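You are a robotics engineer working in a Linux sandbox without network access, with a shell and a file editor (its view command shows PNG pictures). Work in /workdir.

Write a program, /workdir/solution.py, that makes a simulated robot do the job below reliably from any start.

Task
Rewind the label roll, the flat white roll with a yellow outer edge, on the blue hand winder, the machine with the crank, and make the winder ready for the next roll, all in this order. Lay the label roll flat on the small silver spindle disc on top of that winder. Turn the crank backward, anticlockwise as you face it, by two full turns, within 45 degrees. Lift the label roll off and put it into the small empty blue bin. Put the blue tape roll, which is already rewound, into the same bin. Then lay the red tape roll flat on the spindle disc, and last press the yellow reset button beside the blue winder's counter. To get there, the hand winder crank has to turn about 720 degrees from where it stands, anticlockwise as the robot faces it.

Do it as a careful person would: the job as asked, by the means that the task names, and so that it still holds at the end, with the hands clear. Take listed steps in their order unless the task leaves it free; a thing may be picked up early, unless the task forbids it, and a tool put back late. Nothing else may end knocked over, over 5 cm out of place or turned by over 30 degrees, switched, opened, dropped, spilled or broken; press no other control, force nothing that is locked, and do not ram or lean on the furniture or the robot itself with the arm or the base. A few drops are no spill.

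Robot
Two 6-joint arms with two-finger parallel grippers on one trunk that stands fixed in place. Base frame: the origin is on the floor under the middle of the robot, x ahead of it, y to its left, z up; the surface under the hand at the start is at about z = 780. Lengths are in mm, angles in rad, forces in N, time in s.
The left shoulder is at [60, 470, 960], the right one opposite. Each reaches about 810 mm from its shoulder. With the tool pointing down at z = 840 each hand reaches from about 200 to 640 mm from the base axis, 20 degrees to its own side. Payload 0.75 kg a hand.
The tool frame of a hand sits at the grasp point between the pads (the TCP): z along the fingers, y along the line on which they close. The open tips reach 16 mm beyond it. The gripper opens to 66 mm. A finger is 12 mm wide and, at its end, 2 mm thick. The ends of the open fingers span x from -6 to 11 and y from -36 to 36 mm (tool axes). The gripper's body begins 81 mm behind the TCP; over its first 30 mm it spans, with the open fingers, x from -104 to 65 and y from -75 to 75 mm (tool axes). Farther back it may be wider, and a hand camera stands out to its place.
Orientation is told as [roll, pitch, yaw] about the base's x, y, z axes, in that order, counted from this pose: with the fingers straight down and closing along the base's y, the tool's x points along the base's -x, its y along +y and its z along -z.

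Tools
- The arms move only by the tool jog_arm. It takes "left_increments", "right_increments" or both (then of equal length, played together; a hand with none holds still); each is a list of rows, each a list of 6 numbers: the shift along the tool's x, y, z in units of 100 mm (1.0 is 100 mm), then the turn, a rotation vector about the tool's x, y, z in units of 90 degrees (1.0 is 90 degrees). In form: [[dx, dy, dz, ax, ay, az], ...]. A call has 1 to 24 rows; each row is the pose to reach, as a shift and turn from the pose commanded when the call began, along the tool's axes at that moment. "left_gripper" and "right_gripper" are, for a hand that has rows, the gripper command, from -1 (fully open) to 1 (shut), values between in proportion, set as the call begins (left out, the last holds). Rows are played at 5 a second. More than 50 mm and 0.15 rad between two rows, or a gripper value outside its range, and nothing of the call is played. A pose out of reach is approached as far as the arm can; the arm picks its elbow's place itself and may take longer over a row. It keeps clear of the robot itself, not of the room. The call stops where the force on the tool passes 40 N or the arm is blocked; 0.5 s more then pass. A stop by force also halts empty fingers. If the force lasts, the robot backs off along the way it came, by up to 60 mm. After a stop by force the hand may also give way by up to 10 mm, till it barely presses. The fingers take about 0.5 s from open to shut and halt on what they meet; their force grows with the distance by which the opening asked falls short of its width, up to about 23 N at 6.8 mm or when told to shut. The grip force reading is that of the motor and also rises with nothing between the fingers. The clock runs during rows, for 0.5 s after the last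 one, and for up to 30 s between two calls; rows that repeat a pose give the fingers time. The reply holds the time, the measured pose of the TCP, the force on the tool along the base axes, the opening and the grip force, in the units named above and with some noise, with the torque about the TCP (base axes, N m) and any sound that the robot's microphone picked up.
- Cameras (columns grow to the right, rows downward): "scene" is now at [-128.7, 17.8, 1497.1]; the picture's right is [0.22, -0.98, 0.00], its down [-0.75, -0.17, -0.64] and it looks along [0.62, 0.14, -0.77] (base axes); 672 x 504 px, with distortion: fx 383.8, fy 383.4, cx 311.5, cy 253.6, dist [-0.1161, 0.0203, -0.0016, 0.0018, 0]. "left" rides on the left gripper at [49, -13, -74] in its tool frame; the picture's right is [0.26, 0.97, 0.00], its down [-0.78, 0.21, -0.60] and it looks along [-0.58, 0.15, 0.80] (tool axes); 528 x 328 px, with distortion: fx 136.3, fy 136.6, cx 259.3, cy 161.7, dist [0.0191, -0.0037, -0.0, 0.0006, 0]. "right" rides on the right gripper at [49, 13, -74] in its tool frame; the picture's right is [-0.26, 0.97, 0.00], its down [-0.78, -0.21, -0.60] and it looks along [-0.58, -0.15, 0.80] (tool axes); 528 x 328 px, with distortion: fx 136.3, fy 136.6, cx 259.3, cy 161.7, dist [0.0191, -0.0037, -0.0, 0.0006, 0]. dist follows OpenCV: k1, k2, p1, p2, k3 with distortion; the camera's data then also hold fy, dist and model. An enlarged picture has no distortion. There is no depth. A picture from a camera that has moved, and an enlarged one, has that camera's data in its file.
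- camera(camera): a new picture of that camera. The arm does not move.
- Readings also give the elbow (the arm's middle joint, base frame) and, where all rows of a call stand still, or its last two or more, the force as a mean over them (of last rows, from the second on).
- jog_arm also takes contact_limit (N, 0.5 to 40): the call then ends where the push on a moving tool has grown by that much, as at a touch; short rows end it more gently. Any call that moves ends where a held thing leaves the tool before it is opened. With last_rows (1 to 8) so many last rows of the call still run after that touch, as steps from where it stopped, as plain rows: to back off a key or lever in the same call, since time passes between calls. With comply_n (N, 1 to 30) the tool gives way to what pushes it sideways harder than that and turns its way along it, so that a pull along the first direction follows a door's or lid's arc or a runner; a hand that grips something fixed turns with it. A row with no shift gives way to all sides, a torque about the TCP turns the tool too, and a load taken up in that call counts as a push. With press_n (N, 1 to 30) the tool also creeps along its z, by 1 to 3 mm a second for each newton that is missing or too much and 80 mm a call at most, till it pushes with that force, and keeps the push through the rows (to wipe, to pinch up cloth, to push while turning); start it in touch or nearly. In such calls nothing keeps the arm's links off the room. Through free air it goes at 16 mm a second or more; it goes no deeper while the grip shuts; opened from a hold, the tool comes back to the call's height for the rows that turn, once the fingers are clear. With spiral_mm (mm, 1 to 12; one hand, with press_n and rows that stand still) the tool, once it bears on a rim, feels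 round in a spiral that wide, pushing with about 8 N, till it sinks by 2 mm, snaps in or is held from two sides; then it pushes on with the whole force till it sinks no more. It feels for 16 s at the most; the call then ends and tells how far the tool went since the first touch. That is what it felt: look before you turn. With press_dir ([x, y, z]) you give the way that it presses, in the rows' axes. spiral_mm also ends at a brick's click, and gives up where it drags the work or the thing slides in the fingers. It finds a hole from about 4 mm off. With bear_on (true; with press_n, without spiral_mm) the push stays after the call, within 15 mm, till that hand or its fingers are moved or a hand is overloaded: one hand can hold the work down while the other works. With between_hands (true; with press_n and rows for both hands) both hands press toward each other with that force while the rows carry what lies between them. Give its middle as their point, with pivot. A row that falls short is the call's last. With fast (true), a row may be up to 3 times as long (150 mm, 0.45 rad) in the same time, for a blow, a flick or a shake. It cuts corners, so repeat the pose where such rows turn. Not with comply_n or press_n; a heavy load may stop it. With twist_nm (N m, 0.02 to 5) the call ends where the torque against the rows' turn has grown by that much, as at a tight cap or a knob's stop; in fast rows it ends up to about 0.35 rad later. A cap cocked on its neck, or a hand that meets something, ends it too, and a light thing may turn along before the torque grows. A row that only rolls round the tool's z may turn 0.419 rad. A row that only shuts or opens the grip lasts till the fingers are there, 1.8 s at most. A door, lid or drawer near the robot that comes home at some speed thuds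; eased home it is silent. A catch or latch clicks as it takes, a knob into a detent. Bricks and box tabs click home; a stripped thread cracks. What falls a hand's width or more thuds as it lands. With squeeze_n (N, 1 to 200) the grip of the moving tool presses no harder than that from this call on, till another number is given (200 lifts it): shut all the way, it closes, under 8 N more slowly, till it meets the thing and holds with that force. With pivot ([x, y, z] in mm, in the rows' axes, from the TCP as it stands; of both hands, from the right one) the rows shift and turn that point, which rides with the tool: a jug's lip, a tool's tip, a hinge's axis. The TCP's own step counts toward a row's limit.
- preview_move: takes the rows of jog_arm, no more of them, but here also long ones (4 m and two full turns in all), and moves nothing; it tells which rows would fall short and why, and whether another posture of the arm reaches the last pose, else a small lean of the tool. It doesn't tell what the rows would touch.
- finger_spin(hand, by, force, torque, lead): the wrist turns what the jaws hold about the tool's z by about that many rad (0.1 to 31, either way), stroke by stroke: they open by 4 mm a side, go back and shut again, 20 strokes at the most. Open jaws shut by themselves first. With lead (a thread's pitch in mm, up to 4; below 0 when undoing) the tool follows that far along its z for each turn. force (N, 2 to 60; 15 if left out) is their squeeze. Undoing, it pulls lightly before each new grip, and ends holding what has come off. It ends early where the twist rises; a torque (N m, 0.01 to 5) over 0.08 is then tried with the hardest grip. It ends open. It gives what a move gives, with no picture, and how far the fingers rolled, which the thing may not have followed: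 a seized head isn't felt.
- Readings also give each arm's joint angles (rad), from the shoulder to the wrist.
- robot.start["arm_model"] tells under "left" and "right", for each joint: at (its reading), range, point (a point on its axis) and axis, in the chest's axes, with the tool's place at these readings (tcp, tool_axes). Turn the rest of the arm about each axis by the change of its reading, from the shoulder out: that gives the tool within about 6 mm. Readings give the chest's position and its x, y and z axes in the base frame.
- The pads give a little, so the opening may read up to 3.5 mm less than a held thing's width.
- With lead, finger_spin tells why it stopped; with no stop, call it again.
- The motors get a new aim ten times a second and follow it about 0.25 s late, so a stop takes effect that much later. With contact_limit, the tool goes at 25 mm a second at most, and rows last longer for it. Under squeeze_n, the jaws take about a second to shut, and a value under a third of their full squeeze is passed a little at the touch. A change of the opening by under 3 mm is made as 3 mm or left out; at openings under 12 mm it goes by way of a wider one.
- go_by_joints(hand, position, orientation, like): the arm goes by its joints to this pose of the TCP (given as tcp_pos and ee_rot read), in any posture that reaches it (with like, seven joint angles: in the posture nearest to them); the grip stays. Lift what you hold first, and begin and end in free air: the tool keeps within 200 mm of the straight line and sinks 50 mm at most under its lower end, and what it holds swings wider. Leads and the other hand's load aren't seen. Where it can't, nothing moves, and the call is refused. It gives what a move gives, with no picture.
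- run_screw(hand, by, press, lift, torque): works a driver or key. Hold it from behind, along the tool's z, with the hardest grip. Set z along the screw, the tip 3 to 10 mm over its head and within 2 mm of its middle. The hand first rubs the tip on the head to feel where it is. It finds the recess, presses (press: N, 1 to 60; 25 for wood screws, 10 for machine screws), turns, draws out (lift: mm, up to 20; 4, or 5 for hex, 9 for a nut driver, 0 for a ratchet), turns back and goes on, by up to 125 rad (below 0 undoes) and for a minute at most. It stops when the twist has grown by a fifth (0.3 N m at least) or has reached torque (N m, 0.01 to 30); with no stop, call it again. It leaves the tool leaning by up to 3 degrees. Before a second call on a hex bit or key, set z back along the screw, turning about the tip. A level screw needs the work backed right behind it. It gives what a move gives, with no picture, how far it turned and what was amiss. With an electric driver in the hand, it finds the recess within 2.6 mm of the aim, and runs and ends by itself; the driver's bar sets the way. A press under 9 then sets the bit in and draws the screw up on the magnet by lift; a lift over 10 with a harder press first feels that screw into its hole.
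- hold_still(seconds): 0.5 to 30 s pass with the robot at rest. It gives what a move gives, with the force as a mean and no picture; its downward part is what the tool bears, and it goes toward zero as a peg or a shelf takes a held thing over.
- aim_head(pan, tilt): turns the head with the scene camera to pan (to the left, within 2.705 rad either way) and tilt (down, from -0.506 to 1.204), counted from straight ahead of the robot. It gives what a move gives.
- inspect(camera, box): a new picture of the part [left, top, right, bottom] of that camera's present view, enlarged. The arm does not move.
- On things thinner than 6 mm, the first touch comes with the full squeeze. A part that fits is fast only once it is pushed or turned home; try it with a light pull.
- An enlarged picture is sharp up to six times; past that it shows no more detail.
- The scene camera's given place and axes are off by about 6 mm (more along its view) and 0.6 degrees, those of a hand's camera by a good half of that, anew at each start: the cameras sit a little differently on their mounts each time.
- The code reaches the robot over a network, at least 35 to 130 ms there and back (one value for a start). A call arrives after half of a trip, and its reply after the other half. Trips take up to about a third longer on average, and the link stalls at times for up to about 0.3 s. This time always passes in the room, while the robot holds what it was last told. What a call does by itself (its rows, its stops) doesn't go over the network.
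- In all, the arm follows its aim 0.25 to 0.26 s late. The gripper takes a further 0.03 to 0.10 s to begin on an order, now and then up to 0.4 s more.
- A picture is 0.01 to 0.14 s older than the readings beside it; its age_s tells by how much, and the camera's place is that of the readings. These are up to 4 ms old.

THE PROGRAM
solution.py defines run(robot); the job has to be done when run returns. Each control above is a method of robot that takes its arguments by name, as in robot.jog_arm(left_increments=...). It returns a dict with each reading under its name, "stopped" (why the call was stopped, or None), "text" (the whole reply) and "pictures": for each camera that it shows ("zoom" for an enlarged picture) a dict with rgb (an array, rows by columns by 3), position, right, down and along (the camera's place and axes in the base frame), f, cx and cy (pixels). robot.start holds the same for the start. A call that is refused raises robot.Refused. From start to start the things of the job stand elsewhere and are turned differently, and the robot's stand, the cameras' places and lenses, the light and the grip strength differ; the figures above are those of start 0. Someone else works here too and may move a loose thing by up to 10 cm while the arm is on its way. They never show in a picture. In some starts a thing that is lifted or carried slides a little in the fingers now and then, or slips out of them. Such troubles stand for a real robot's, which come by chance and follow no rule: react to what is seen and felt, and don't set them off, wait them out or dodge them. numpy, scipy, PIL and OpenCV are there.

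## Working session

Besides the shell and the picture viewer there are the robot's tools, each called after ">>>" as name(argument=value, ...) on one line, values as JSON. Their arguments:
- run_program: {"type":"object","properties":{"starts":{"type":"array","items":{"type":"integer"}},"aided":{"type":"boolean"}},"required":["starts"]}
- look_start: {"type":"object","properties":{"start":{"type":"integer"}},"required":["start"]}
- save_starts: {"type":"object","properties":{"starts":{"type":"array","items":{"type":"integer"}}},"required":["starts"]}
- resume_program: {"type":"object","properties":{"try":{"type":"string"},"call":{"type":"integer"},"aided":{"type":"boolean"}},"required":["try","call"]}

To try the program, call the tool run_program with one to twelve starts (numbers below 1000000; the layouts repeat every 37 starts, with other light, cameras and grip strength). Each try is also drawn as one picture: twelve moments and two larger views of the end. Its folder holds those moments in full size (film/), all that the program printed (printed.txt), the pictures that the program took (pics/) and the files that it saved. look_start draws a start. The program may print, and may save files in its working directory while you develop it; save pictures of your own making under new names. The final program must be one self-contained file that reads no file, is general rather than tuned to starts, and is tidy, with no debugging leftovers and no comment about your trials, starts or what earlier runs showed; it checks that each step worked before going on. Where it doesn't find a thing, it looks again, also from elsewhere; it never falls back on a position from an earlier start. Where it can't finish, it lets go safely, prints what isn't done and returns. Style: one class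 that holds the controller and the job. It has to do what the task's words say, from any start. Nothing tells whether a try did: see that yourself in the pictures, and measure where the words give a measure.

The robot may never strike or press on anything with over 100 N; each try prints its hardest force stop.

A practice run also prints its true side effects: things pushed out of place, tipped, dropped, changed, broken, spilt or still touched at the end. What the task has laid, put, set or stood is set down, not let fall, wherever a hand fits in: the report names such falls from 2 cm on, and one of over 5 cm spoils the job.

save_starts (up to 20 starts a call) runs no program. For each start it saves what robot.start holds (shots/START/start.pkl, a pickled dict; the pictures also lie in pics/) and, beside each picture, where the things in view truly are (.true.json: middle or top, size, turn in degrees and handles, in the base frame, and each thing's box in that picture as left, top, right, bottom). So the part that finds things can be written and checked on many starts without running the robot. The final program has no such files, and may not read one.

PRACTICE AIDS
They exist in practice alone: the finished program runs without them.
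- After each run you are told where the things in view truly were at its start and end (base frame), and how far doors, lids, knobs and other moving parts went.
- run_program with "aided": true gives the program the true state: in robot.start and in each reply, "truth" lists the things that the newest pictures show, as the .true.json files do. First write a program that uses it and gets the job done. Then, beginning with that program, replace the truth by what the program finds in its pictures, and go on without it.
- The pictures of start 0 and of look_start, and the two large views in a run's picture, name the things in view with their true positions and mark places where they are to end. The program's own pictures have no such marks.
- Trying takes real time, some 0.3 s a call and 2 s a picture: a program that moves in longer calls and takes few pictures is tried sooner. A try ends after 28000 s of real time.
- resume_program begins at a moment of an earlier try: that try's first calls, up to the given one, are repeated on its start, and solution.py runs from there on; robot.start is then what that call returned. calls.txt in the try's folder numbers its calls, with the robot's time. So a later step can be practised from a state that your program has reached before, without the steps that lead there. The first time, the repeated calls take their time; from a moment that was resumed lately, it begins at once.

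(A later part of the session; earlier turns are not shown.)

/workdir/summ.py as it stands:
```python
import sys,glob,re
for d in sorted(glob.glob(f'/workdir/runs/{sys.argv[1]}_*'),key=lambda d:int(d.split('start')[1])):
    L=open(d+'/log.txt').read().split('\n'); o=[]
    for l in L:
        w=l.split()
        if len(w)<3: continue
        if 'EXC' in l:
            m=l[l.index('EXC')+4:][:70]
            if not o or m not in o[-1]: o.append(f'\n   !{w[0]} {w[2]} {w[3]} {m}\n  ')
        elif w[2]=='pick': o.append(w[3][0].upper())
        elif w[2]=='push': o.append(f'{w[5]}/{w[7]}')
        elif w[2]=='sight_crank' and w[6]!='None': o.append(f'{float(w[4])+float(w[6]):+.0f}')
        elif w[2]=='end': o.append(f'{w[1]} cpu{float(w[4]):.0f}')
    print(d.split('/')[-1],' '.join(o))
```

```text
truly, at the start (base frame, mm): tag roll middle [335.0, 44.0, 793.0], turned 83.0 degrees; hand winder spindle top [690.0, 290.0, 944.0], turned -90.0 degrees; hand winder crank middle [539.0, 290.0, 900.0], turned to -0.0 degrees (shut 0.0, open 360.0); wound bin middle [372.0, -135.0, 815.0], turned 89.0 degrees; tape roll middle [532.0, 26.0, 789.0], turned 146.0 degrees; tape roll middle [619.0, -125.0, 789.0], turned 124.0 degrees; hand winder reset button middle [566.0, 65.0, 860.0], slid to -0.0 (shut 0.0, open 6.0); wire offcut middle [352.0, 160.0, 784.0], turned -1.0 degrees; wire offcut middle [306.0, 295.0, 784.0], turned 58.0 degrees; wire offcut middle [437.0, 57.0, 784.0], turned -111.0 degrees; slot liner former power switch middle [564.0, -510.0, 842.0], turned to 0.0 degrees (shut 0.0, open 90.0); slot liner former guard middle [688.0, -555.0, 978.0], turned to -0.0 degrees (shut 0.0, open 95.0); hand winder spindle middle [690.0, 290.0, 939.0], turned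 to -0.0 degrees (shut 0.0, open 360.0)
truly, at the end (base frame, mm): tag roll middle [327.0, -115.0, 797.0], turned 173.0 degrees; hand winder spindle top [690.0, 290.0, 944.0], turned -55.0 degrees; hand winder crank middle [539.0, 286.0, 900.0], turned to -714.2 degrees (shut 0.0, open 360.0); wound bin middle [371.0, -133.0, 815.0], turned 88.0 degrees; tape roll middle [408.0, -150.0, 793.0], turned 131.0 degrees; tape roll middle [689.0, 292.0, 953.0], turned 122.0 degrees; hand winder reset button middle [566.0, 65.0, 860.0], slid to -0.0 (shut 0.0, open 6.0); slot liner former power switch middle [564.0, -510.0, 842.0], turned to 0.0 degrees (shut 0.0, open 90.0); wire offcut middle [306.0, 295.0, 784.0], turned 58.0 degrees; bobbin middle [386.0, 695.0, 800.0], turned 180.0 degrees; bobbin middle [378.0, 780.0, 800.0], turned -154.0 degrees; slot liner former guard middle [688.0, -555.0, 978.0], turned to -0.0 degrees (shut 0.0, open 95.0); slot liner former creasing roller middle [710.0, -550.0, 950.0], turned to 0.0 degrees (shut 0.0, open 360.0); wire offcut middle [352.0, 160.0, 784.0], turned -1.0 degrees; hand winder spindle middle [690.0, 290.0, 939.0], turned to -4285.2 degrees (shut 0.0, open 360.0); bobbin middle [391.0, 865.0, 800.0], turned -143.0 degrees
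truly, parts that move: hand winder crank turns from 0 (shut) to 360 (open) degrees: -0 at the start, -714.7 to 0.1 on the way, -714.2 at the end; hand winder reset button slides from 0 (shut) to 6 (open) mm: -0 at the start, -0 to 6 on the way, -0 at the end; slot liner former power switch turns from 0 (shut) to 90 (open) degrees: 0 at the start, 0 to 0 on the way, 0 at the end; slot liner former guard turns from 0 (shut) to 95 (open) degrees: -0 at the start, -0 to -0 on the way, -0 at the end; hand winder spindle turns from 0 (shut) to 360 (open) degrees: -0 at the start, -4288 to 0.9 on the way, -4285.2 at the end; coil winder start button slides from 0 (shut) to 6 (open) mm: -0 at the start, -0 to -0 on the way, -0 at the end; coil winder reset button slides from 0 (shut) to 6 (open) mm: -0 at the start, -0 to -0 on the way, -0 at the end; slot liner former creasing roller turns from 0 (shut) to 360 (open) degrees: 0 at the start, 0 to 0 on the way, 0 at the end
The job is done.

start 46: the program ran to its end; ended at 552 s after 387 calls; force stops 1, the hardest at 40 N; side effects: none; picture: runs/017_start46/film.png
truly, at the start (base frame, mm): tag roll middle [422.0, 46.0, 793.0], turned 95.0 degrees; hand winder spindle top [740.0, 290.0, 944.0], turned -90.0 degrees; hand winder crank middle [589.0, 290.0, 900.0], turned to -0.0 degrees (shut 0.0, open 360.0); wound bin middle [409.0, -118.0, 815.0], turned -99.0 degrees; tape roll middle [582.0, -75.0, 789.0], turned 175.0 degrees; tape roll middle [681.0, -194.0, 789.0], turned -113.0 degrees; hand winder reset button middle [616.0, 65.0, 860.0], slid to -0.0 (shut 0.0, open 6.0); wire offcut middle [445.0, 188.0, 784.0], turned -1.0 degrees; wire offcut middle [399.0, 323.0, 784.0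], turned 58.0 degrees; slot liner former power switch middle [614.0, -510.0, 842.0], turned to 0.0 degrees (shut 0.0, open 90.0)
truly, at the end (base frame, mm): tag roll middle [450.0, -138.0, 797.0], turned 71.0 degrees; hand winder spindle top [740.0, 290.0, 944.0], turned -74.0 degrees; hand winder crank middle [589.0, 288.0, 900.0], turned to -717.4 degrees (shut 0.0, open 360.0); wound bin middle [409.0, -115.0, 815.0], turned -101.0 degrees; tape roll middle [382.0, -85.0, 793.0], turned 98.0 degrees; tape roll middle [734.0, 289.0, 953.0], turned -25.0 degrees; hand winder reset button middle [616.0, 65.0, 860.0], slid to -0.0 (shut 0.0, open 6.0); wire offcut middle [399.0, 323.0, 784.0], turned 58.0 degrees; bobbin middle [436.0, 695.0, 800.0], turned 180.0 degrees; slot liner former power switch middle [614.0, -510.0, 842.0], turned to 0.0 degrees (shut 0.0, open 90.0); bobbin middle [428.0, 780.0, 800.0], turned -154.0 degrees; wire offcut middle [445.0, 188.0, 784.0], turned -1.0 degrees; slot liner former guard middle [738.0, -555.0, 978.0], turned to -0.0 degrees (shut 0.0, open 95.0); slot liner former creasing roller middle [760.0, -550.0, 950.0], turned to 0.0 degrees (shut 0.0, open 360.0); bobbin middle [441.0, 865.0, 800.0], turned -143.0 degrees
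truly, parts that move: hand winder crank turns from 0 (shut) to 360 (open) degrees: -0 at the start, -718.4 to 0.1 on the way, -717.4 at the end; hand winder reset button slides from 0 (shut) to 6 (open) mm: -0 at the start, -0 to 6 on the way, -0 at the end; slot liner former power switch turns from 0 (shut) to 90 (open) degrees: 0 at the start, 0 to 0 on the way, 0 at the end; coil winder start button slides from 0 (shut) to 6 (open) mm: -0 at the start, -0 to -0 on the way, -0 at the end; coil winder reset button slides from 0 (shut) to 6 (open) mm: -0 at the start, -0 to -0 on the way, -0 at the end; slot liner former guard turns from 0 (shut) to 95 (open) degrees: -0 at the start, -0 to -0 on the way, -0 at the end; slot liner former creasing roller turns from 0 (shut) to 360 (open) degrees: 0 at the start, 0 to 0 on the way, 0 at the end; hand winder spindle turns from 0 (shut) to 360 (open) degrees: -0 at the start, -4310.1 to 0.8 on the way, -4304.2 at the end
The job is done.

start 53: the program ran to its end; ended at 665 s after 352 calls; force stops 1, the hardest at 40 N; side effects: none; picture: runs/017_start53/film.png
truly, at the start (base frame, mm): tag roll middle [377.0, 125.0, 793.0], turned -22.0 degrees; hand winder spindle top [740.0, 390.0, 944.0], turned -90.0 degrees; hand winder crank middle [589.0, 390.0, 900.0], turned to -0.0 degrees (shut 0.0, open 360.0); wound bin middle [399.0, -86.0, 815.0], turned -93.0 degrees; tape roll middle [507.0, 56.0, 789.0], turned 98.0 degrees; tape roll middle [625.0, -69.0, 789.0], turned 110.0 degrees; hand winder reset button middle [616.0, 165.0, 860.0], slid to -0.0 (shut 0.0, open 6.0); wire offcut middle [390.0, 260.0, 784.0], turned -1.0 degrees; wire offcut middle [475.0, 157.0, 784.0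], turned -111.0 degrees; wire offcut middle [344.0, 395.0, 784.0], turned 58.0 degrees; slot liner former power switch middle [614.0, -410.0, 842.0], turned to 0.0 degrees (shut 0.0, open 90.0)
truly, at the end (base frame, mm): tag roll middle [574.0, 277.0, 793.0], turned -169.0 degrees; hand winder spindle top [740.0, 390.0, 944.0], turned -102.0 degrees; hand winder crank middle [589.0, 391.0, 900.0], turned to -1.9 degrees (shut 0.0, open 360.0); wound bin middle [399.0, -86.0, 815.0], turned -93.0 degrees; tape roll middle [507.0, 56.0, 789.0], turned 98.0 degrees; tape roll middle [625.0, -69.0, 789.0], turned 110.0 degrees; hand winder reset button middle [616.0, 165.0, 860.0], slid to -0.0 (shut 0.0, open 6.0); wire offcut middle [344.0, 395.0, 784.0], turned 58.0 degrees; wire offcut middle [390.0, 260.0, 784.0], turned -1.0 degrees; slot liner former power switch middle [614.0, -410.0, 842.0], turned to 0.0 degrees (shut 0.0, open 90.0); bobbin middle [436.0, 795.0, 800.0], turned 180.0 degrees; slot liner former start button middle [616.0, -700.0, 848.0], slid to -0.0 (shut 0.0, open 6.0); slot liner former guard middle [738.0, -455.0, 978.0], turned to -0.0 degrees (shut 0.0, open 95.0); slot lining bench first drawer middle [517.0, -590.0, 627.0], slid to 0.0 (shut 0.0, open 340.0); wire offcut middle [475.0, 157.0, 784.0], turned -111.0 degrees; hand winder spindle middle [740.0, 390.0, 939.0], turned to -11.6 degrees (shut 0.0, open 360.0)
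truly, parts that move: hand winder crank turns from 0 (shut) to 360 (open) degrees: -0 at the start, -1.9 to -0 on the way, -1.9 at the end; hand winder reset button slides from 0 (shut) to 6 (open) mm: -0 at the start, -0 to -0 on the way, -0 at the end; slot liner former power switch turns from 0 (shut) to 90 (open) degrees: 0 at the start, 0 to 0 on the way, 0 at the end; coil winder start button slides from 0 (shut) to 6 (open) mm: -0 at the start, -0 to -0 on the way, -0 at the end; hand winder spindle turns from 0 (shut) to 360 (open) degrees: -0 at the start, -11.6 to -0 on the way, -11.6 at the end; coil winder reset button slides from 0 (shut) to 6 (open) mm: -0 at the start, -0 to -0 on the way, -0 at the end; slot liner former start button slides from 0 (shut) to 6 (open) mm: -0 at the start, -0 to -0 on the way, -0 at the end; slot liner former guard turns from 0 (shut) to 95 (open) degrees: -0 at the start, -0 to -0 on the way, -0 at the end
A step went wrong: the left hand does not get where it should
A step went wrong: the left hand does not get where it should
A step went wrong: the left hand does not get where it should
A step went wrong: the left hand does not get where it should
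A step went wrong: the left hand does not get where it should
A step went wrong: the left hand does not get where it should
A step went wrong: stopped in row 6 (left hand): the force on the tool passed its limit at 40 N (the readings are from after the stop); the commanded pose is now the measured one
A step went wrong: the left hand does not get where it should
A step went wrong: the left hand does not get where it should
A step went wrong: the left hand does not get where it should
A step went wrong: the left hand does not get where it should
A step went wrong: the left hand does not get where it should
A step went wrong: the left hand does not get where it should
A step went wrong: the left hand does not get where it should
A step went wrong: the left hand does not get where it should
A step went wrong: the left hand does not get where it should
A step went wrong: the left hand does not get where it should
A step went wrong: the left hand does not get where it should
A step went wrong: the left hand does not get where it should
A step went wrong: the left hand does not get where it should
Not done: lay the label roll on the disc; turn the crank back by two turns; put the label roll into the bin; put the blue tape roll into the bin; lay the red tape roll on the disc; press the reset button.

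start 62: the program ran to its end; ended at 494 s after 345 calls; force stops 0; side effects: none; picture: runs/017_start62/film.png
truly, at the start (base frame, mm): tag roll middle [323.0, 69.0, 793.0], turned -165.0 degrees; hand winder spindle top [690.0, 340.0, 944.0], turned -90.0 degrees; hand winder crank middle [539.0, 340.0, 900.0], turned to -0.0 degrees (shut 0.0, open 360.0); wound bin middle [366.0, -115.0, 815.0], turned -180.0 degrees; tape roll middle [493.0, -49.0, 789.0], turned -1.0 degrees; tape roll middle [594.0, -96.0, 789.0], turned 77.0 degrees; hand winder reset button middle [566.0, 115.0, 860.0], slid to -0.0 (shut 0.0, open 6.0); wire offcut middle [315.0, 345.0, 784.0], turned 58.0 degrees; wire offcut middle [361.0, 210.0, 784.0], turned -1.0 degrees; slot liner former power switch middle [564.0, -460.0, 842.0], turned to 0.0 degrees (shut 0.0, open 90.0); slot liner former guard middle [688.0, -505.0, 978.0], turned to -0.0 degrees (shut 0.0, open 95.0); wire offcut middle [446.0, 107.0, 784.0], turned -111.0 degrees; hand winder spindle middle [690.0, 340.0, 939.0], turned to -0.0 degrees (shut 0.0, open 360.0)
truly, at the end (base frame, mm): tag roll middle [355.0, -166.0, 797.0], turned -59.0 degrees; hand winder spindle top [690.0, 340.0, 944.0], turned -43.0 degrees; hand winder crank middle [539.0, 335.0, 899.0], turned to -712.2 degrees (shut 0.0, open 360.0); wound bin middle [367.0, -118.0, 815.0], turned -180.0 degrees; tape roll middle [389.0, -82.0, 793.0], turned -23.0 degrees; tape roll middle [692.0, 341.0, 953.0], turned 135.0 degrees; hand winder reset button middle [566.0, 115.0, 860.0], slid to -0.0 (shut 0.0, open 6.0); wire offcut middle [315.0, 345.0, 784.0], turned 58.0 degrees; slot liner former power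 switch middle [564.0, -460.0, 842.0], turned to 0.0 degrees (shut 0.0, open 90.0); bobbin middle [386.0, 745.0, 800.0], turned 180.0 degrees; coil winder start button middle [516.0, 710.0, 845.0], slid to -0.0 (shut 0.0, open 6.0); slot liner former guard middle [688.0, -505.0, 978.0], turned to -0.0 degrees (shut 0.0, open 95.0); wire offcut middle [361.0, 210.0, 784.0], turned -1.0 degrees; coil winder reset button middle [516.0, 780.0, 845.0], slid to -0.0 (shut 0.0, open 6.0); slot liner former creasing roller middle [710.0, -500.0, 950.0], turned to 0.0 degrees (shut 0.0, open 360.0); bobbin middle [378.0, 830.0, 800.0], turned -154.0 degrees
truly, parts that move: hand winder crank turns from 0 (shut) to 360 (open) degrees: -0 at the start, -712.2 to -0 on the way, -712.2 at the end; hand winder reset button slides from 0 (shut) to 6 (open) mm: -0 at the start, -0 to 6 on the way, -0 at the end; slot liner former power switch turns from 0 (shut) to 90 (open) degrees: 0 at the start, 0 to 0 on the way, 0 at the end; slot liner former guard turns from 0 (shut) to 95 (open) degrees: -0 at the start, -0 to -0 on the way, -0 at the end; hand winder spindle turns from 0 (shut) to 360 (open) degrees: -0 at the start, -4273.1 to 0.3 on the way, -4273.1 at the end; coil winder start button slides from 0 (shut) to 6 (open) mm: -0 at the start, -0 to -0 on the way, -0 at the end; coil winder reset button slides from 0 (shut) to 6 (open) mm: -0 at the start, -0 to -0 on the way, -0 at the end; slot liner former start button slides from 0 (shut) to 6 (open) mm: -0 at the start, -0 to -0 on the way, -0 at the end
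The job is done.

start 52: the program ran to its end; ended at 341 s after 143 calls; force stops 0; side effects: none; picture: runs/017_start52/film.png
truly, at the start (base frame, mm): tag roll middle [323.0, 135.0, 793.0], turned 26.0 degrees; hand winder spindle top [690.0, 390.0, 944.0], turned -90.0 degrees; hand winder crank middle [539.0, 390.0, 900.0], turned to -0.0 degrees (shut 0.0, open 360.0); wound bin middle [343.0, -66.0, 815.0], turned 172.0 degrees; tape roll middle [529.0, 13.0, 789.0], turned -97.0 degrees; tape roll middle [635.0, -79.0, 789.0], turned 87.0 degrees; hand winder reset button middle [566.0, 165.0, 860.0], slid to -0.0 (shut 0.0, open 6.0); wire offcut middle [367.0, 260.0, 784.0], turned -1.0 degrees; wire offcut middle [321.0, 395.0, 784.0], turned 58.0 degrees; wire offcut middle [452.0, 157.0, 784.0], turned -111.0 degrees; slot liner former power switch middle [564.0, -410.0, 842.0], turned to 0.0 degrees (shut 0.0, open 90.0); slot liner former guard middle [688.0, -455.0, 978.0], turned to -0.0 degrees (shut 0.0, open 95.0); hand winder spindle middle [690.0, 390.0, 939.0], turned to -0.0 degrees (shut 0.0, open 360.0)
truly, at the end (base frame, mm): tag roll middle [323.0, 135.0, 793.0], turned 26.0 degrees; hand winder spindle top [690.0, 390.0, 944.0], turned -90.0 degrees; hand winder crank middle [539.0, 390.0, 900.0], turned to -0.0 degrees (shut 0.0, open 360.0); wound bin middle [343.0, -66.0, 815.0], turned 172.0 degrees; tape roll middle [529.0, 13.0, 789.0], turned -97.0 degrees; tape roll middle [635.0, -79.0, 789.0], turned 87.0 degrees; hand winder reset button middle [566.0, 165.0, 860.0], slid to -0.0 (shut 0.0, open 6.0); wire offcut middle [321.0, 395.0, 784.0], turned 58.0 degrees; slot liner former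 power switch middle [564.0, -410.0, 842.0], turned to 0.0 degrees (shut 0.0, open 90.0); wire offcut middle [367.0, 260.0, 784.0], turned -1.0 degrees; slot liner former start button middle [566.0, -700.0, 848.0], slid to -0.0 (shut 0.0, open 6.0); bobbin middle [386.0, 795.0, 800.0], turned 180.0 degrees; slot liner former guard middle [688.0, -455.0, 978.0], turned to -0.0 degrees (shut 0.0, open 95.0); hand winder spindle middle [690.0, 390.0, 939.0], turned to -0.0 degrees (shut 0.0, open 360.0); slot liner former creasing roller middle [710.0, -450.0, 950.0], turned to 0.0 degrees (shut 0.0, open 360.0); slot lining bench first drawer middle [467.0, -590.0, 627.0], slid to 0.0 (shut 0.0, open 340.0)
truly, parts that move: hand winder crank turns from 0 (shut) to 360 (open) degrees: -0 at the start, -0 to -0 on the way, -0 at the end; hand winder reset button slides from 0 (shut) to 6 (open) mm: -0 at the start, -0 to -0 on the way, -0 at the end; slot liner former power switch turns from 0 (shut) to 90 (open) degrees: 0 at the start, 0 to 0 on the way, 0 at the end; slot liner former guard turns from 0 (shut) to 95 (open) degrees: -0 at the start, -0 to -0 on the way, -0 at the end; hand winder spindle turns from 0 (shut) to 360 (open) degrees: -0 at the start, -0 to -0 on the way, -0 at the end; coil winder start button slides from 0 (shut) to 6 (open) mm: -0 at the start, -0 to -0 on the way, -0 at the end; coil winder reset button slides from 0 (shut) to 6 (open) mm: -0 at the start, -0 to -0 on the way, -0 at the end; slot liner former start button slides from 0 (shut) to 6 (open) mm: -0 at the start, -0 to -0 on the way, -0 at the end
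A step went wrong: the label roll is not where it was
A step went wrong: the label roll is not where it was
A step went wrong: the label roll is not where it was
A step went wrong: the label roll is not where it was
A step went wrong: the label roll is not where it was
A step went wrong: the label roll is not where it was
A step went wrong: the label roll is not where it was
A step went wrong: the label roll is not where it was
A step went wrong: the label roll is not where it was
A step went wrong: the label roll is not where it was
A step went wrong: the label roll is not where it was
A step went wrong: the label roll is not where it was
A step went wrong: the label roll is not where it was
A step went wrong: the label roll is not where it was
A step went wrong: the label roll is not where it was
A step went wrong: the label roll is not where it was
A step went wrong: the label roll is not where it was
A step went wrong: the label roll is not where it was
A step went wrong: the label roll is not where it was
A step went wrong: the label roll is not where it was
Not done: lay the label roll on the disc; turn the crank back by two turns; put the label roll into the bin; put the blue tape roll into the bin; lay the red tape roll on the disc; press the reset button.

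start 54: the program ran to its end; ended at 559 s after 381 calls; force stops 0; side effects: none; picture: runs/017_start54/film.png
truly, at the start (base frame, mm): tag roll middle [324.0, 106.0, 793.0], turned 63.0 degrees; hand winder spindle top [690.0, 390.0, 944.0], turned -90.0 degrees; hand winder crank middle [539.0, 390.0, 900.0], turned to -0.0 degrees (shut 0.0, open 360.0); wound bin middle [364.0, -84.0, 815.0], turned -85.0 degrees; tape roll middle [577.0, 80.0, 789.0], turned 81.0 degrees; tape roll middle [662.0, -107.0, 789.0], turned -52.0 degrees; hand winder reset button middle [566.0, 165.0, 860.0], slid to -0.0 (shut 0.0, open 6.0); wire offcut middle [358.0, 260.0, 784.0], turned -1.0 degrees; wire offcut middle [312.0, 395.0, 784.0], turned 58.0 degrees; wire offcut middle [443.0, 157.0, 784.0], turned -111.0 degrees; slot liner former power switch middle [564.0, -410.0, 842.0], turned to 0.0 degrees (shut 0.0, open 90.0); slot liner former guard middle [688.0, -455.0, 978.0], turned to -0.0 degrees (shut 0.0, open 95.0)
truly, at the end (base frame, mm): tag roll middle [414.0, -92.0, 797.0], turned 102.0 degrees; hand winder spindle top [690.0, 390.0, 944.0], turned -71.0 degrees; hand winder crank middle [539.0, 388.0, 900.0], turned to -716.9 degrees (shut 0.0, open 360.0); wound bin middle [365.0, -87.0, 815.0], turned -87.0 degrees; tape roll middle [330.0, -72.0, 793.0], turned 66.0 degrees; tape roll middle [691.0, 393.0, 953.0], turned 14.0 degrees; hand winder reset button middle [566.0, 165.0, 860.0], slid to -0.0 (shut 0.0, open 6.0); wire offcut middle [312.0, 395.0, 784.0], turned 58.0 degrees; slot liner former power switch middle [564.0, -410.0, 842.0], turned to 0.0 degrees (shut 0.0, open 90.0); wire offcut middle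 [358.0, 260.0, 784.0], turned -1.0 degrees; coil winder start button middle [516.0, 760.0, 845.0], slid to -0.0 (shut 0.0, open 6.0); bobbin middle [386.0, 795.0, 800.0], turned 180.0 degrees; slot liner former guard middle [688.0, -455.0, 978.0], turned to -0.0 degrees (shut 0.0, open 95.0); hand winder spindle middle [690.0, 390.0, 939.0], turned to -4301.2 degrees (shut 0.0, open 360.0); slot liner former creasing roller middle [710.0, -450.0, 950.0], turned to 0.0 degrees (shut 0.0, open 360.0); slot lining bench first drawer middle [467.0, -590.0, 627.0], slid to 0.0 (shut 0.0, open 340.0)
truly, parts that move: hand winder crank turns from 0 (shut) to 360 (open) degrees: -0 at the start, -716.9 to 1.5 on the way, -716.9 at the end; hand winder reset button slides from 0 (shut) to 6 (open) mm: -0 at the start, -0 to 6 on the way, -0 at the end; slot liner former power switch turns from 0 (shut) to 90 (open) degrees: 0 at the start, 0 to 0 on the way, 0 at the end; slot liner former guard turns from 0 (shut) to 95 (open) degrees: -0 at the start, -0 to -0 on the way, -0 at the end; coil winder start button slides from 0 (shut) to 6 (open) mm: -0 at the start, -0 to -0 on the way, -0 at the end; hand winder spindle turns from 0 (shut) to 360 (open) degrees: -0 at the start, -4301.2 to 8.8 on the way, -4301.2 at the end; coil winder reset button slides from 0 (shut) to 6 (open) mm: -0 at the start, -0 to -0 on the way, -0 at the end; slot liner former start button slides from 0 (shut) to 6 (open) mm: -0 at the start, -0 to -0 on the way, -0 at the end
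The job is done.

start 39: the program ran to its end; ended at 611 s after 423 calls; force stops 0; side effects: none; picture: runs/017_start39/film.png
truly, at the start (base frame, mm): tag roll middle [354.0, 100.0, 793.0], turned -15.0 degrees; hand winder spindle top [690.0, 340.0, 944.0], turned -90.0 degrees; hand winder crank middle [539.0, 340.0, 900.0], turned to -0.0 degrees (shut 0.0, open 360.0); wound bin middle [427.0, -85.0, 815.0], turned 84.0 degrees; tape roll middle [530.0, 54.0, 789.0], turned 180.0 degrees; tape roll middle [617.0, -119.0, 789.0], turned 40.0 degrees; hand winder reset button middle [566.0, 115.0, 860.0], slid to -0.0 (shut 0.0, open 6.0); wire offcut middle [395.0, 254.0, 784.0], turned -1.0 degrees; wire offcut middle [349.0, 389.0, 784.0], turned 58.0 degrees; slot liner former power switch middle [564.0, -460.0, 842.0], turned to 0.0 degrees (shut 0.0, open 90.0); wire offcut middle [480.0, 151.0, 784.0], turned -111.0 degrees; slot liner former guard middle [688.0, -505.0, 978.0], turned to -0.0 degrees (shut 0.0, open 95.0)
truly, at the end (base frame, mm): tag roll middle [383.0, -68.0, 797.0], turned 17.0 degrees; hand winder spindle top [690.0, 340.0, 944.0], turned -71.0 degrees; hand winder crank middle [539.0, 338.0, 900.0], turned to -716.9 degrees (shut 0.0, open 360.0); wound bin middle [427.0, -85.0, 815.0], turned 84.0 degrees; tape roll middle [462.0, -106.0, 793.0], turned 146.0 degrees; tape roll middle [688.0, 339.0, 953.0], turned 45.0 degrees; hand winder reset button middle [566.0, 115.0, 860.0], slid to -0.0 (shut 0.0, open 6.0); wire offcut middle [349.0, 389.0, 784.0], turned 58.0 degrees; slot liner former power switch middle [564.0, -460.0, 842.0], turned to 0.0 degrees (shut 0.0, open 90.0); wire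 offcut middle [395.0, 254.0, 784.0], turned -1.0 degrees; coil winder start button middle [516.0, 710.0, 845.0], slid to -0.0 (shut 0.0, open 6.0); bobbin middle [386.0, 745.0, 800.0], turned 180.0 degrees; slot liner former guard middle [688.0, -505.0, 978.0], turned to -0.0 degrees (shut 0.0, open 95.0); slot liner former creasing roller middle [710.0, -500.0, 950.0], turned to 0.0 degrees (shut 0.0, open 360.0); coil winder reset button middle [516.0, 780.0, 845.0], slid to -0.0 (shut 0.0, open 6.0); hand winder spindle middle [690.0, 340.0, 939.0], turned to -4301.2 degrees (shut 0.0, open 360.0)
truly, parts that move: hand winder crank turns from 0 (shut) to 360 (open) degrees: -0 at the start, -717.1 to -0 on the way, -716.9 at the end; hand winder reset button slides from 0 (shut) to 6 (open) mm: -0 at the start, -0 to 6 on the way, -0 at the end; slot liner former power switch turns from 0 (shut) to 90 (open) degrees: 0 at the start, 0 to 0 on the way, 0 at the end; slot liner former guard turns from 0 (shut) to 95 (open) degrees: -0 at the start, -0 to -0 on the way, -0 at the end; coil winder start button slides from 0 (shut) to 6 (open) mm: -0 at the start, -0 to -0 on the way, -0 at the end; coil winder reset button slides from 0 (shut) to 6 (open) mm: -0 at the start, -0 to -0 on the way, -0 at the end; hand winder spindle turns from 0 (shut) to 360 (open) degrees: -0 at the start, -4302.5 to -0 on the way, -4301.2 at the end; hand winder spindle turns from 0 (shut) to 360 (open) degrees: -0 at the start, -0 to -0 on the way, -0 at the end
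A step went wrong: the red tape roll has been moved
The job is done.

start 64: the program ran to its end; ended at 562 s after 378 calls; force stops 0; side effects: none; picture: runs/017_start64/film.png
truly, at the start (base frame, mm): tag roll middle [319.0, 73.0, 793.0], turned 179.0 degrees; hand winder spindle top [690.0, 340.0, 944.0], turned -90.0 degrees; hand winder crank middle [539.0, 340.0, 900.0], turned to -0.0 degrees (shut 0.0, open 360.0); wound bin middle [410.0, -117.0, 815.0], turned 174.0 degrees; tape roll middle [549.0, -5.0, 789.0], turned 95.0 degrees; tape roll middle [652.0, -145.0, 789.0], turned 84.0 degrees; hand winder reset button middle [566.0, 115.0, 860.0], slid to -0.0 (shut 0.0, open 6.0); wire offcut middle [395.0, 250.0, 784.0], turned -1.0 degrees; wire offcut middle [349.0, 385.0, 784.0], turned 58.0 degrees; slot liner former power switch middle [564.0, -460.0, 842.0], turned to 0.0 degrees (shut 0.0, open 90.0); wire offcut middle [480.0, 147.0, 784.0], turned -111.0 degrees; slot liner former guard middle [688.0, -505.0, 978.0], turned to -0.0 degrees (shut 0.0, open 95.0)
truly, at the end (base frame, mm): tag roll middle [424.0, -165.0, 797.0], turned 136.0 degrees; hand winder spindle top [690.0, 340.0, 944.0], turned -110.0 degrees; hand winder crank middle [539.0, 342.0, 900.0], turned to -723.3 degrees (shut 0.0, open 360.0); wound bin middle [413.0, -119.0, 815.0], turned 175.0 degrees; tape roll middle [398.0, -82.0, 793.0], turned 56.0 degrees; tape roll middle [690.0, 344.0, 953.0], turned -172.0 degrees; hand winder reset button middle [566.0, 115.0, 860.0], slid to -0.0 (shut 0.0, open 6.0); wire offcut middle [349.0, 385.0, 784.0], turned 58.0 degrees; slot liner former power switch middle [564.0, -460.0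, 842.0], turned to 0.0 degrees (shut 0.0, open 90.0); coil winder start button middle [516.0, 710.0, 845.0], slid to -0.0 (shut 0.0, open 6.0); bobbin middle [386.0, 745.0, 800.0], turned 180.0 degrees; wire offcut middle [395.0, 250.0, 784.0], turned -1.0 degrees; slot liner former guard middle [688.0, -505.0, 978.0], turned to -0.0 degrees (shut 0.0, open 95.0); coil winder reset button middle [516.0, 780.0, 845.0], slid to -0.0 (shut 0.0, open 6.0); slot liner former creasing roller middle [710.0, -500.0, 950.0], turned to 0.0 degrees (shut 0.0, open 360.0); hand winder spindle middle [690.0, 340.0, 939.0], turned to -4339.9 degrees (shut 0.0, open 360.0)
truly, parts that move: hand winder crank turns from 0 (shut) to 360 (open) degrees: -0 at the start, -723.3 to 0.4 on the way, -723.3 at the end; hand winder reset button slides from 0 (shut) to 6 (open) mm: -0 at the start, -0 to 6 on the way, -0 at the end; slot liner former power switch turns from 0 (shut) to 90 (open) degrees: 0 at the start, 0 to 0 on the way, 0 at the end; slot liner former guard turns from 0 (shut) to 95 (open) degrees: -0 at the start, -0 to -0 on the way, -0 at the end; coil winder start button slides from 0 (shut) to 6 (open) mm: -0 at the start, -0 to -0 on the way, -0 at the end; coil winder reset button slides from 0 (shut) to 6 (open) mm: -0 at the start, -0 to -0 on the way, -0 at the end; hand winder spindle turns from 0 (shut) to 360 (open) degrees: -0 at the start, -4339.9 to 2.2 on the way, -4339.9 at the end; slot liner former creasing roller turns from 0 (shut) to 360 (open) degrees: 0 at the start, 0 to 0 on the way, 0 at the end
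The job is done.

start 72: the program ran to its end; ended at 523 s after 347 calls; force stops 0; side effects: none; picture: runs/017_start72/film.png
truly, at the start (base frame, mm): tag roll middle [369.0, 47.0, 793.0], turned -95.0 degrees; hand winder spindle top [690.0, 290.0, 944.0], turned -90.0 degrees; hand winder crank middle [539.0, 290.0, 900.0], turned to -0.0 degrees (shut 0.0, open 360.0); wound bin middle [370.0, -93.0, 815.0], turned 91.0 degrees; tape roll middle [544.0, -33.0, 789.0], turned 122.0 degrees; tape roll middle [670.0, -179.0, 789.0], turned 57.0 degrees; hand winder reset button middle [566.0, 65.0, 860.0], slid to -0.0 (shut 0.0, open 6.0); wire offcut middle [395.0, 209.0, 784.0], turned -1.0 degrees; wire offcut middle [349.0, 344.0, 784.0], turned 58.0 degrees; slot liner former power switch middle [564.0, -510.0, 842.0], turned to 0.0 degrees (shut 0.0, open 90.0); wire offcut middle [480.0, 106.0, 784.0], turned -111.0 degrees; slot liner former guard middle [688.0, -555.0, 978.0], turned to -0.0 degrees (shut 0.0, open 95.0)
truly, at the end (base frame, mm): tag roll middle [323.0, -87.0, 797.0], turned -48.0 degrees; hand winder spindle top [690.0, 290.0, 944.0], turned -96.0 degrees; hand winder crank middle [539.0, 291.0, 900.0], turned to -721.0 degrees (shut 0.0, open 360.0); wound bin middle [373.0, -90.0, 815.0], turned 92.0 degrees; tape roll middle [409.0, -67.0, 793.0], turned 78.0 degrees; tape roll middle [693.0, 293.0, 953.0], turned 173.0 degrees; hand winder reset button middle [566.0, 65.0, 860.0], slid to -0.0 (shut 0.0, open 6.0); wire offcut middle [349.0, 344.0, 784.0], turned 58.0 degrees; slot liner former power switch middle [564.0, -510.0, 842.0], turned to 0.0 degrees (shut 0.0, open 90.0); bobbin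 middle [386.0, 695.0, 800.0], turned 180.0 degrees; coil winder start button middle [516.0, 660.0, 845.0], slid to -0.0 (shut 0.0, open 6.0); bobbin middle [378.0, 780.0, 800.0], turned -154.0 degrees; slot liner former guard middle [688.0, -555.0, 978.0], turned to -0.0 degrees (shut 0.0, open 95.0); wire offcut middle [395.0, 209.0, 784.0], turned -1.0 degrees; slot liner former creasing roller middle [710.0, -550.0, 950.0], turned to 0.0 degrees (shut 0.0, open 360.0); hand winder spindle middle [690.0, 290.0, 939.0], turned to -4325.7 degrees (shut 0.0, open 360.0)
truly, parts that move: hand winder crank turns from 0 (shut) to 360 (open) degrees: -0 at the start, -721.2 to 0.3 on the way, -721 at the end; hand winder reset button slides from 0 (shut) to 6 (open) mm: -0 at the start, -0 to 6 on the way, -0 at the end; slot liner former power switch turns from 0 (shut) to 90 (open) degrees: 0 at the start, 0 to 0 on the way, 0 at the end; slot liner former guard turns from 0 (shut) to 95 (open) degrees: -0 at the start, -0 to -0 on the way, -0 at the end; coil winder start button slides from 0 (shut) to 6 (open) mm: -0 at the start, -0 to -0 on the way, -0 at the end; coil winder reset button slides from 0 (shut) to 6 (open) mm: -0 at the start, -0 to -0 on the way, -0 at the end; hand winder spindle turns from 0 (shut) to 360 (open) degrees: -0 at the start, -4327.3 to 2 on the way, -4325.7 at the end; hand winder spindle turns from 0 (shut) to 360 (open) degrees: -0 at the start, -0 to -0 on the way, -0 at the end
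The job is done.
```

```bash
cd /workdir; diff job.py v/job_017.py && echo same; python3 summ.py 017 | cut -c1-170 | head -70
```

```text
same
017_start22 L 8.0/42 -0 +0 +3 -0 +0 -2 -0 +0 +0 +1 +2 -1 L 28.4/50 L 35.7/36 38.6/70 B 36.1/36 37.9/70 R 22.0/50 R 8.7/42 17.4/23 t588 cpu124
017_start39 L 9.6/42 -1 +3 +3 -0 +0 -0 +2 -2 +0 -1 L 19.7/50 L 33.3/36 39.3/70 B 15.6/50 B 32.8/36 40.1/70 R 
   !c332 pick #53 Retry('the red tape roll has been moved') ['[0.20 0.12]', '[0.67 0.73]
   R 16.0/50 R 8.7/42 15.6/23 t611 cpu130
017_start46 L 12.3/42 -2 -0 +2 -3 -3 -2 -1 +0 -3 -3 L 28.7/50 L 34.2/36 35.4/70 B 35.8/36 44.6/70 R 23.7/50 R 8.1/42 17.7/23 t552 cpu112
017_start52 L 
   !c25 pick #10 Retry('the label roll is not where it was') ['[0.86 0.24]', '[0.86 0.2
   L 
   !c31 pick #12 Retry('the label roll is not where it was') ['[0.86 0.24]', '[0.86 0.2
   L 
   !c37 pick #14 Retry('the label roll is not where it was') ['[0.86 0.25]', '[0.86 0.2
   L 
   !c43 pick #16 Retry('the label roll is not where it was') ['[0.86 0.24]', '[0.86 0.2
   L 
   !c49 pick #18 Retry('the label roll is not where it was') ['[0.85 0.25]', '[0.85 0.2
   L 
   !c55 pick #20 Retry('the label roll is not where it was') ['[0.85 0.23]', '[0.84 0.2
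   L 
   !c61 pick #22 Retry('the label roll is not where it was') ['[0.87 0.25]', '[0.86 0.2
   L 
   !c67 pick #24 Retry('the label roll is not where it was') ['[0.87 0.24]', '[0.87 0.2
   L 
   !c73 pick #26 Retry('the label roll is not where it was') ['[0.85 0.25]', '[0.85 0.2
   L 
   !c79 pick #28 Retry('the label roll is not where it was') ['[0.85 0.24]', '[0.85 0.2
   L 
   !c85 pick #30 Retry('the label roll is not where it was') ['[0.85 0.24]', '[0.85 0.2
   L 
   !c91 pick #32 Retry('the label roll is not where it was') ['[0.86 0.25]', '[0.86 0.2
   L 
   !c97 pick #34 Retry('the label roll is not where it was') ['[0.85 0.25]', '[0.85 0.2
   L 
   !c103 pick #36 Retry('the label roll is not where it was') ['[0.86 0.25]', '[0.86 0.2
   L 
   !c109 pick #38 Retry('the label roll is not where it was') ['[0.86 0.24]', '[0.87 0.2
   L 
   !c115 pick #40 Retry('the label roll is not where it was') ['[0.86 0.24]', '[0.86 0.2
   L 
   !c121 pick #42 Retry('the label roll is not where it was') ['[0.86 0.25]', '[0.85 0.2
   L 
   !c127 pick #44 Retry('the label roll is not where it was') ['[0.86 0.23]', '[0.86 0.2
   L 
   !c133 pick #46 Retry('the label roll is not where it was') ['[0.87 0.25]', '[0.86 0.2
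   L 
   !c139 pick #48 Retry('the label roll is not where it was') ['[0.86 0.25]', '[0.86 0.2
   t341 cpu112
017_start53 L 
   !c46 put #14 Retry('the left hand does not get where it should') ['[0.65 1.00]']
   
   !c60 put #18 Retry('the left hand does not get where it should') ['[0.76 1.00]']
   
   !c77 put #22 Retry('the left hand does not get where it should') ['[0.82 0.91]']
   
   !c96 put #26 Retry('the left hand does not get where it should') ['[0.82 1.00]']
   
   !c112 put #30 Retry('the left hand does not get where it should') ['[0.79 0.99]']
   
   !c131 put #34 Retry('the left hand does not get where it should') ['[0.72 1.00]']
   
   !c140 put #37 Retry('stopped in row 6 (left hand): the force on the tool passed its 
   
   !c160 put #41 Retry('the left hand does not get where it should') ['[0.84 1.00]']
   
   !c179 put #45 Retry('the left hand does not get where it should') ['[0.79 1.00]']
   
   !c198 put #49 Retry('the left hand does not get where it should') ['[0.69 1.00]']
   
   !c217 put #53 Retry('the left hand does not get where it should') ['[0.81 1.00]']
   
   !c235 put #57 Retry('the left hand does not get where it should') ['[0.82 1.00]']
```

```bash
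cd /workdir; grep -v "find_bin\|destinations" runs/017_start52/log.txt | sed -n 1,34p | cut -c1-220
```

```text
c2 t3  travel l [320 500 1000] err [-1.2 -1.0 4.7] tilt 15 q [0.12 -0.49 2.25 -0.01 1.10 0.02] r313 trim [1 10 -0 0 -1 -1]
c4 t5  gap l 66 -> 66.1
c5 t5  calibrate_camera #1 [-3.7 -2.2 1.4] [0.87 1.00]
c7 t8  travel r [320 -500 1000] err [0.4 -0.1 2.5] tilt 15 q [-0.12 -0.48 2.25 0.01 1.10 -0.03] r314 trim [2 4 0 -2 2 3]
c9 t9  gap r 66 -> 66.1
c10 t9  calibrate_camera #2 [0.0 -0.6 2.8] [0.85 1.00]
c15 t15  find_winder #5 [568 402 780][0 -0 0] [0.81 0.94]
c16 t15  look_at_crank #6 0 truth -0.0 []
c17 t15  find_roll #7 label roll [311 146 793][1 -1 0] 0.87 ['[0.87 0.85]', '[0.43 0.24]', '[0.51 0.19]']
c17 t15  find_roll #7 blue tape roll [517 26 790][0 -0 0] 0.71 ['[0.71 0.87]', '[0.31 0.59]', '[0.87 0.17]']
c17 t15  find_roll #7 red tape roll [622 -65 789][0 0 0] 0.87 ['[0.87 0.95]', '[0.31 0.12]', '[0.23 0.03]']
c18 t22  travel l [418 362 970] err [-0.5 1.4 2.8] tilt 30 q [-0.34 -0.20 2.18 0.16 0.64 -0.29] r331 trim [-2 4 0 1 -3 -3]
c19 t22  corr l [-10.7 11.0 -0.7] [1.0 0.2 -1.1] shift [-10.7 11.0 -0.7] tw [-0.3 0.4 1.5]
c19 t22  sight_well #8 [0.66 0.66 0.67 0.66]
c19 t22  bring label roll disc
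c20 t25   travel l [320 500 1000] err [0.4 -0.5 3.4] tilt 15 q [0.07 -0.46 2.23 0.00 1.08 -0.05] r319 trim [-1 11 -1 2 1 -6]
c22 t26   find_roll #9 label roll [312 146 793][1 -1 0] 0.87 ['[0.87 0.85]', '[0.87 0.85]', '[0.43 0.24]']
c22 t26   find_roll #9 blue tape roll [517 26 790][0 -0 0] 0.72 ['[0.72 0.87]', '[0.71 0.87]', '[0.34 0.58]']
c22 t26   find_roll #9 red tape roll [623 -65 789][0 1 0] 0.87 ['[0.87 0.96]', '[0.87 0.96]', '[0.32 0.12]']
c22 t26   pick label roll
c23 t31    gap l 39 -> 39.1
c24 t35    travel l [345 133 867] err [1.4 0.5 0.4] tilt 37 q [-0.61 0.41 1.82 -0.83 0.91 1.82] r417 trim [0 0 2 -6 1 3]
c25 t35    find_roll #10 label roll [312 149 790][0 1 -110] 0.00 ['[0.86 0.24]', '[0.86 0.24]', '[0.33 0.07]']
c25 t35    pick #10 EXC Retry('the label roll is not where it was') ['[0.86 0.24]', '[0.86 0.24]', '[0.33 0.07]']
c25 t35   bring #10 EXC Retry('the label roll is not where it was') ['[0.86 0.24]', '[0.86 0.24]', '[0.33 0.07]']
c25 t35  withdraw 
c25 t35  bring label roll disc
c26 t40   travel l [320 500 1000] err [-1.9 -0.7 3.5] tilt 15 q [0.07 -0.46 2.23 -0.00 1.09 -0.05] r319 trim [-1 9 0 -3 0 -0]
c28 t41   find_roll #11 label roll [311 146 793][1 -1 0] 0.87 ['[0.87 0.85]', '[0.43 0.24]', '[0.51 0.19]']
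c28 t41   find_roll #11 blue tape roll [517 26 790][0 -0 0] 0.72 ['[0.72 0.87]', '[0.70 0.87]', '[0.32 0.58]']
c28 t41   find_roll #11 red tape roll [623 -65 789][0 1 0] 0.87 ['[0.87 0.96]', '[0.87 0.96]', '[0.31 0.12]']
c28 t41   pick label roll
c29 t46    gap l 39 -> 39.1
c30 t51    travel l [345 133 867] err [1.7 -0.1 2.2] tilt 37 q [-0.61 0.40 1.82 -0.83 0.91 1.82] r417 trim [0 2 2 -4 1 5]
```

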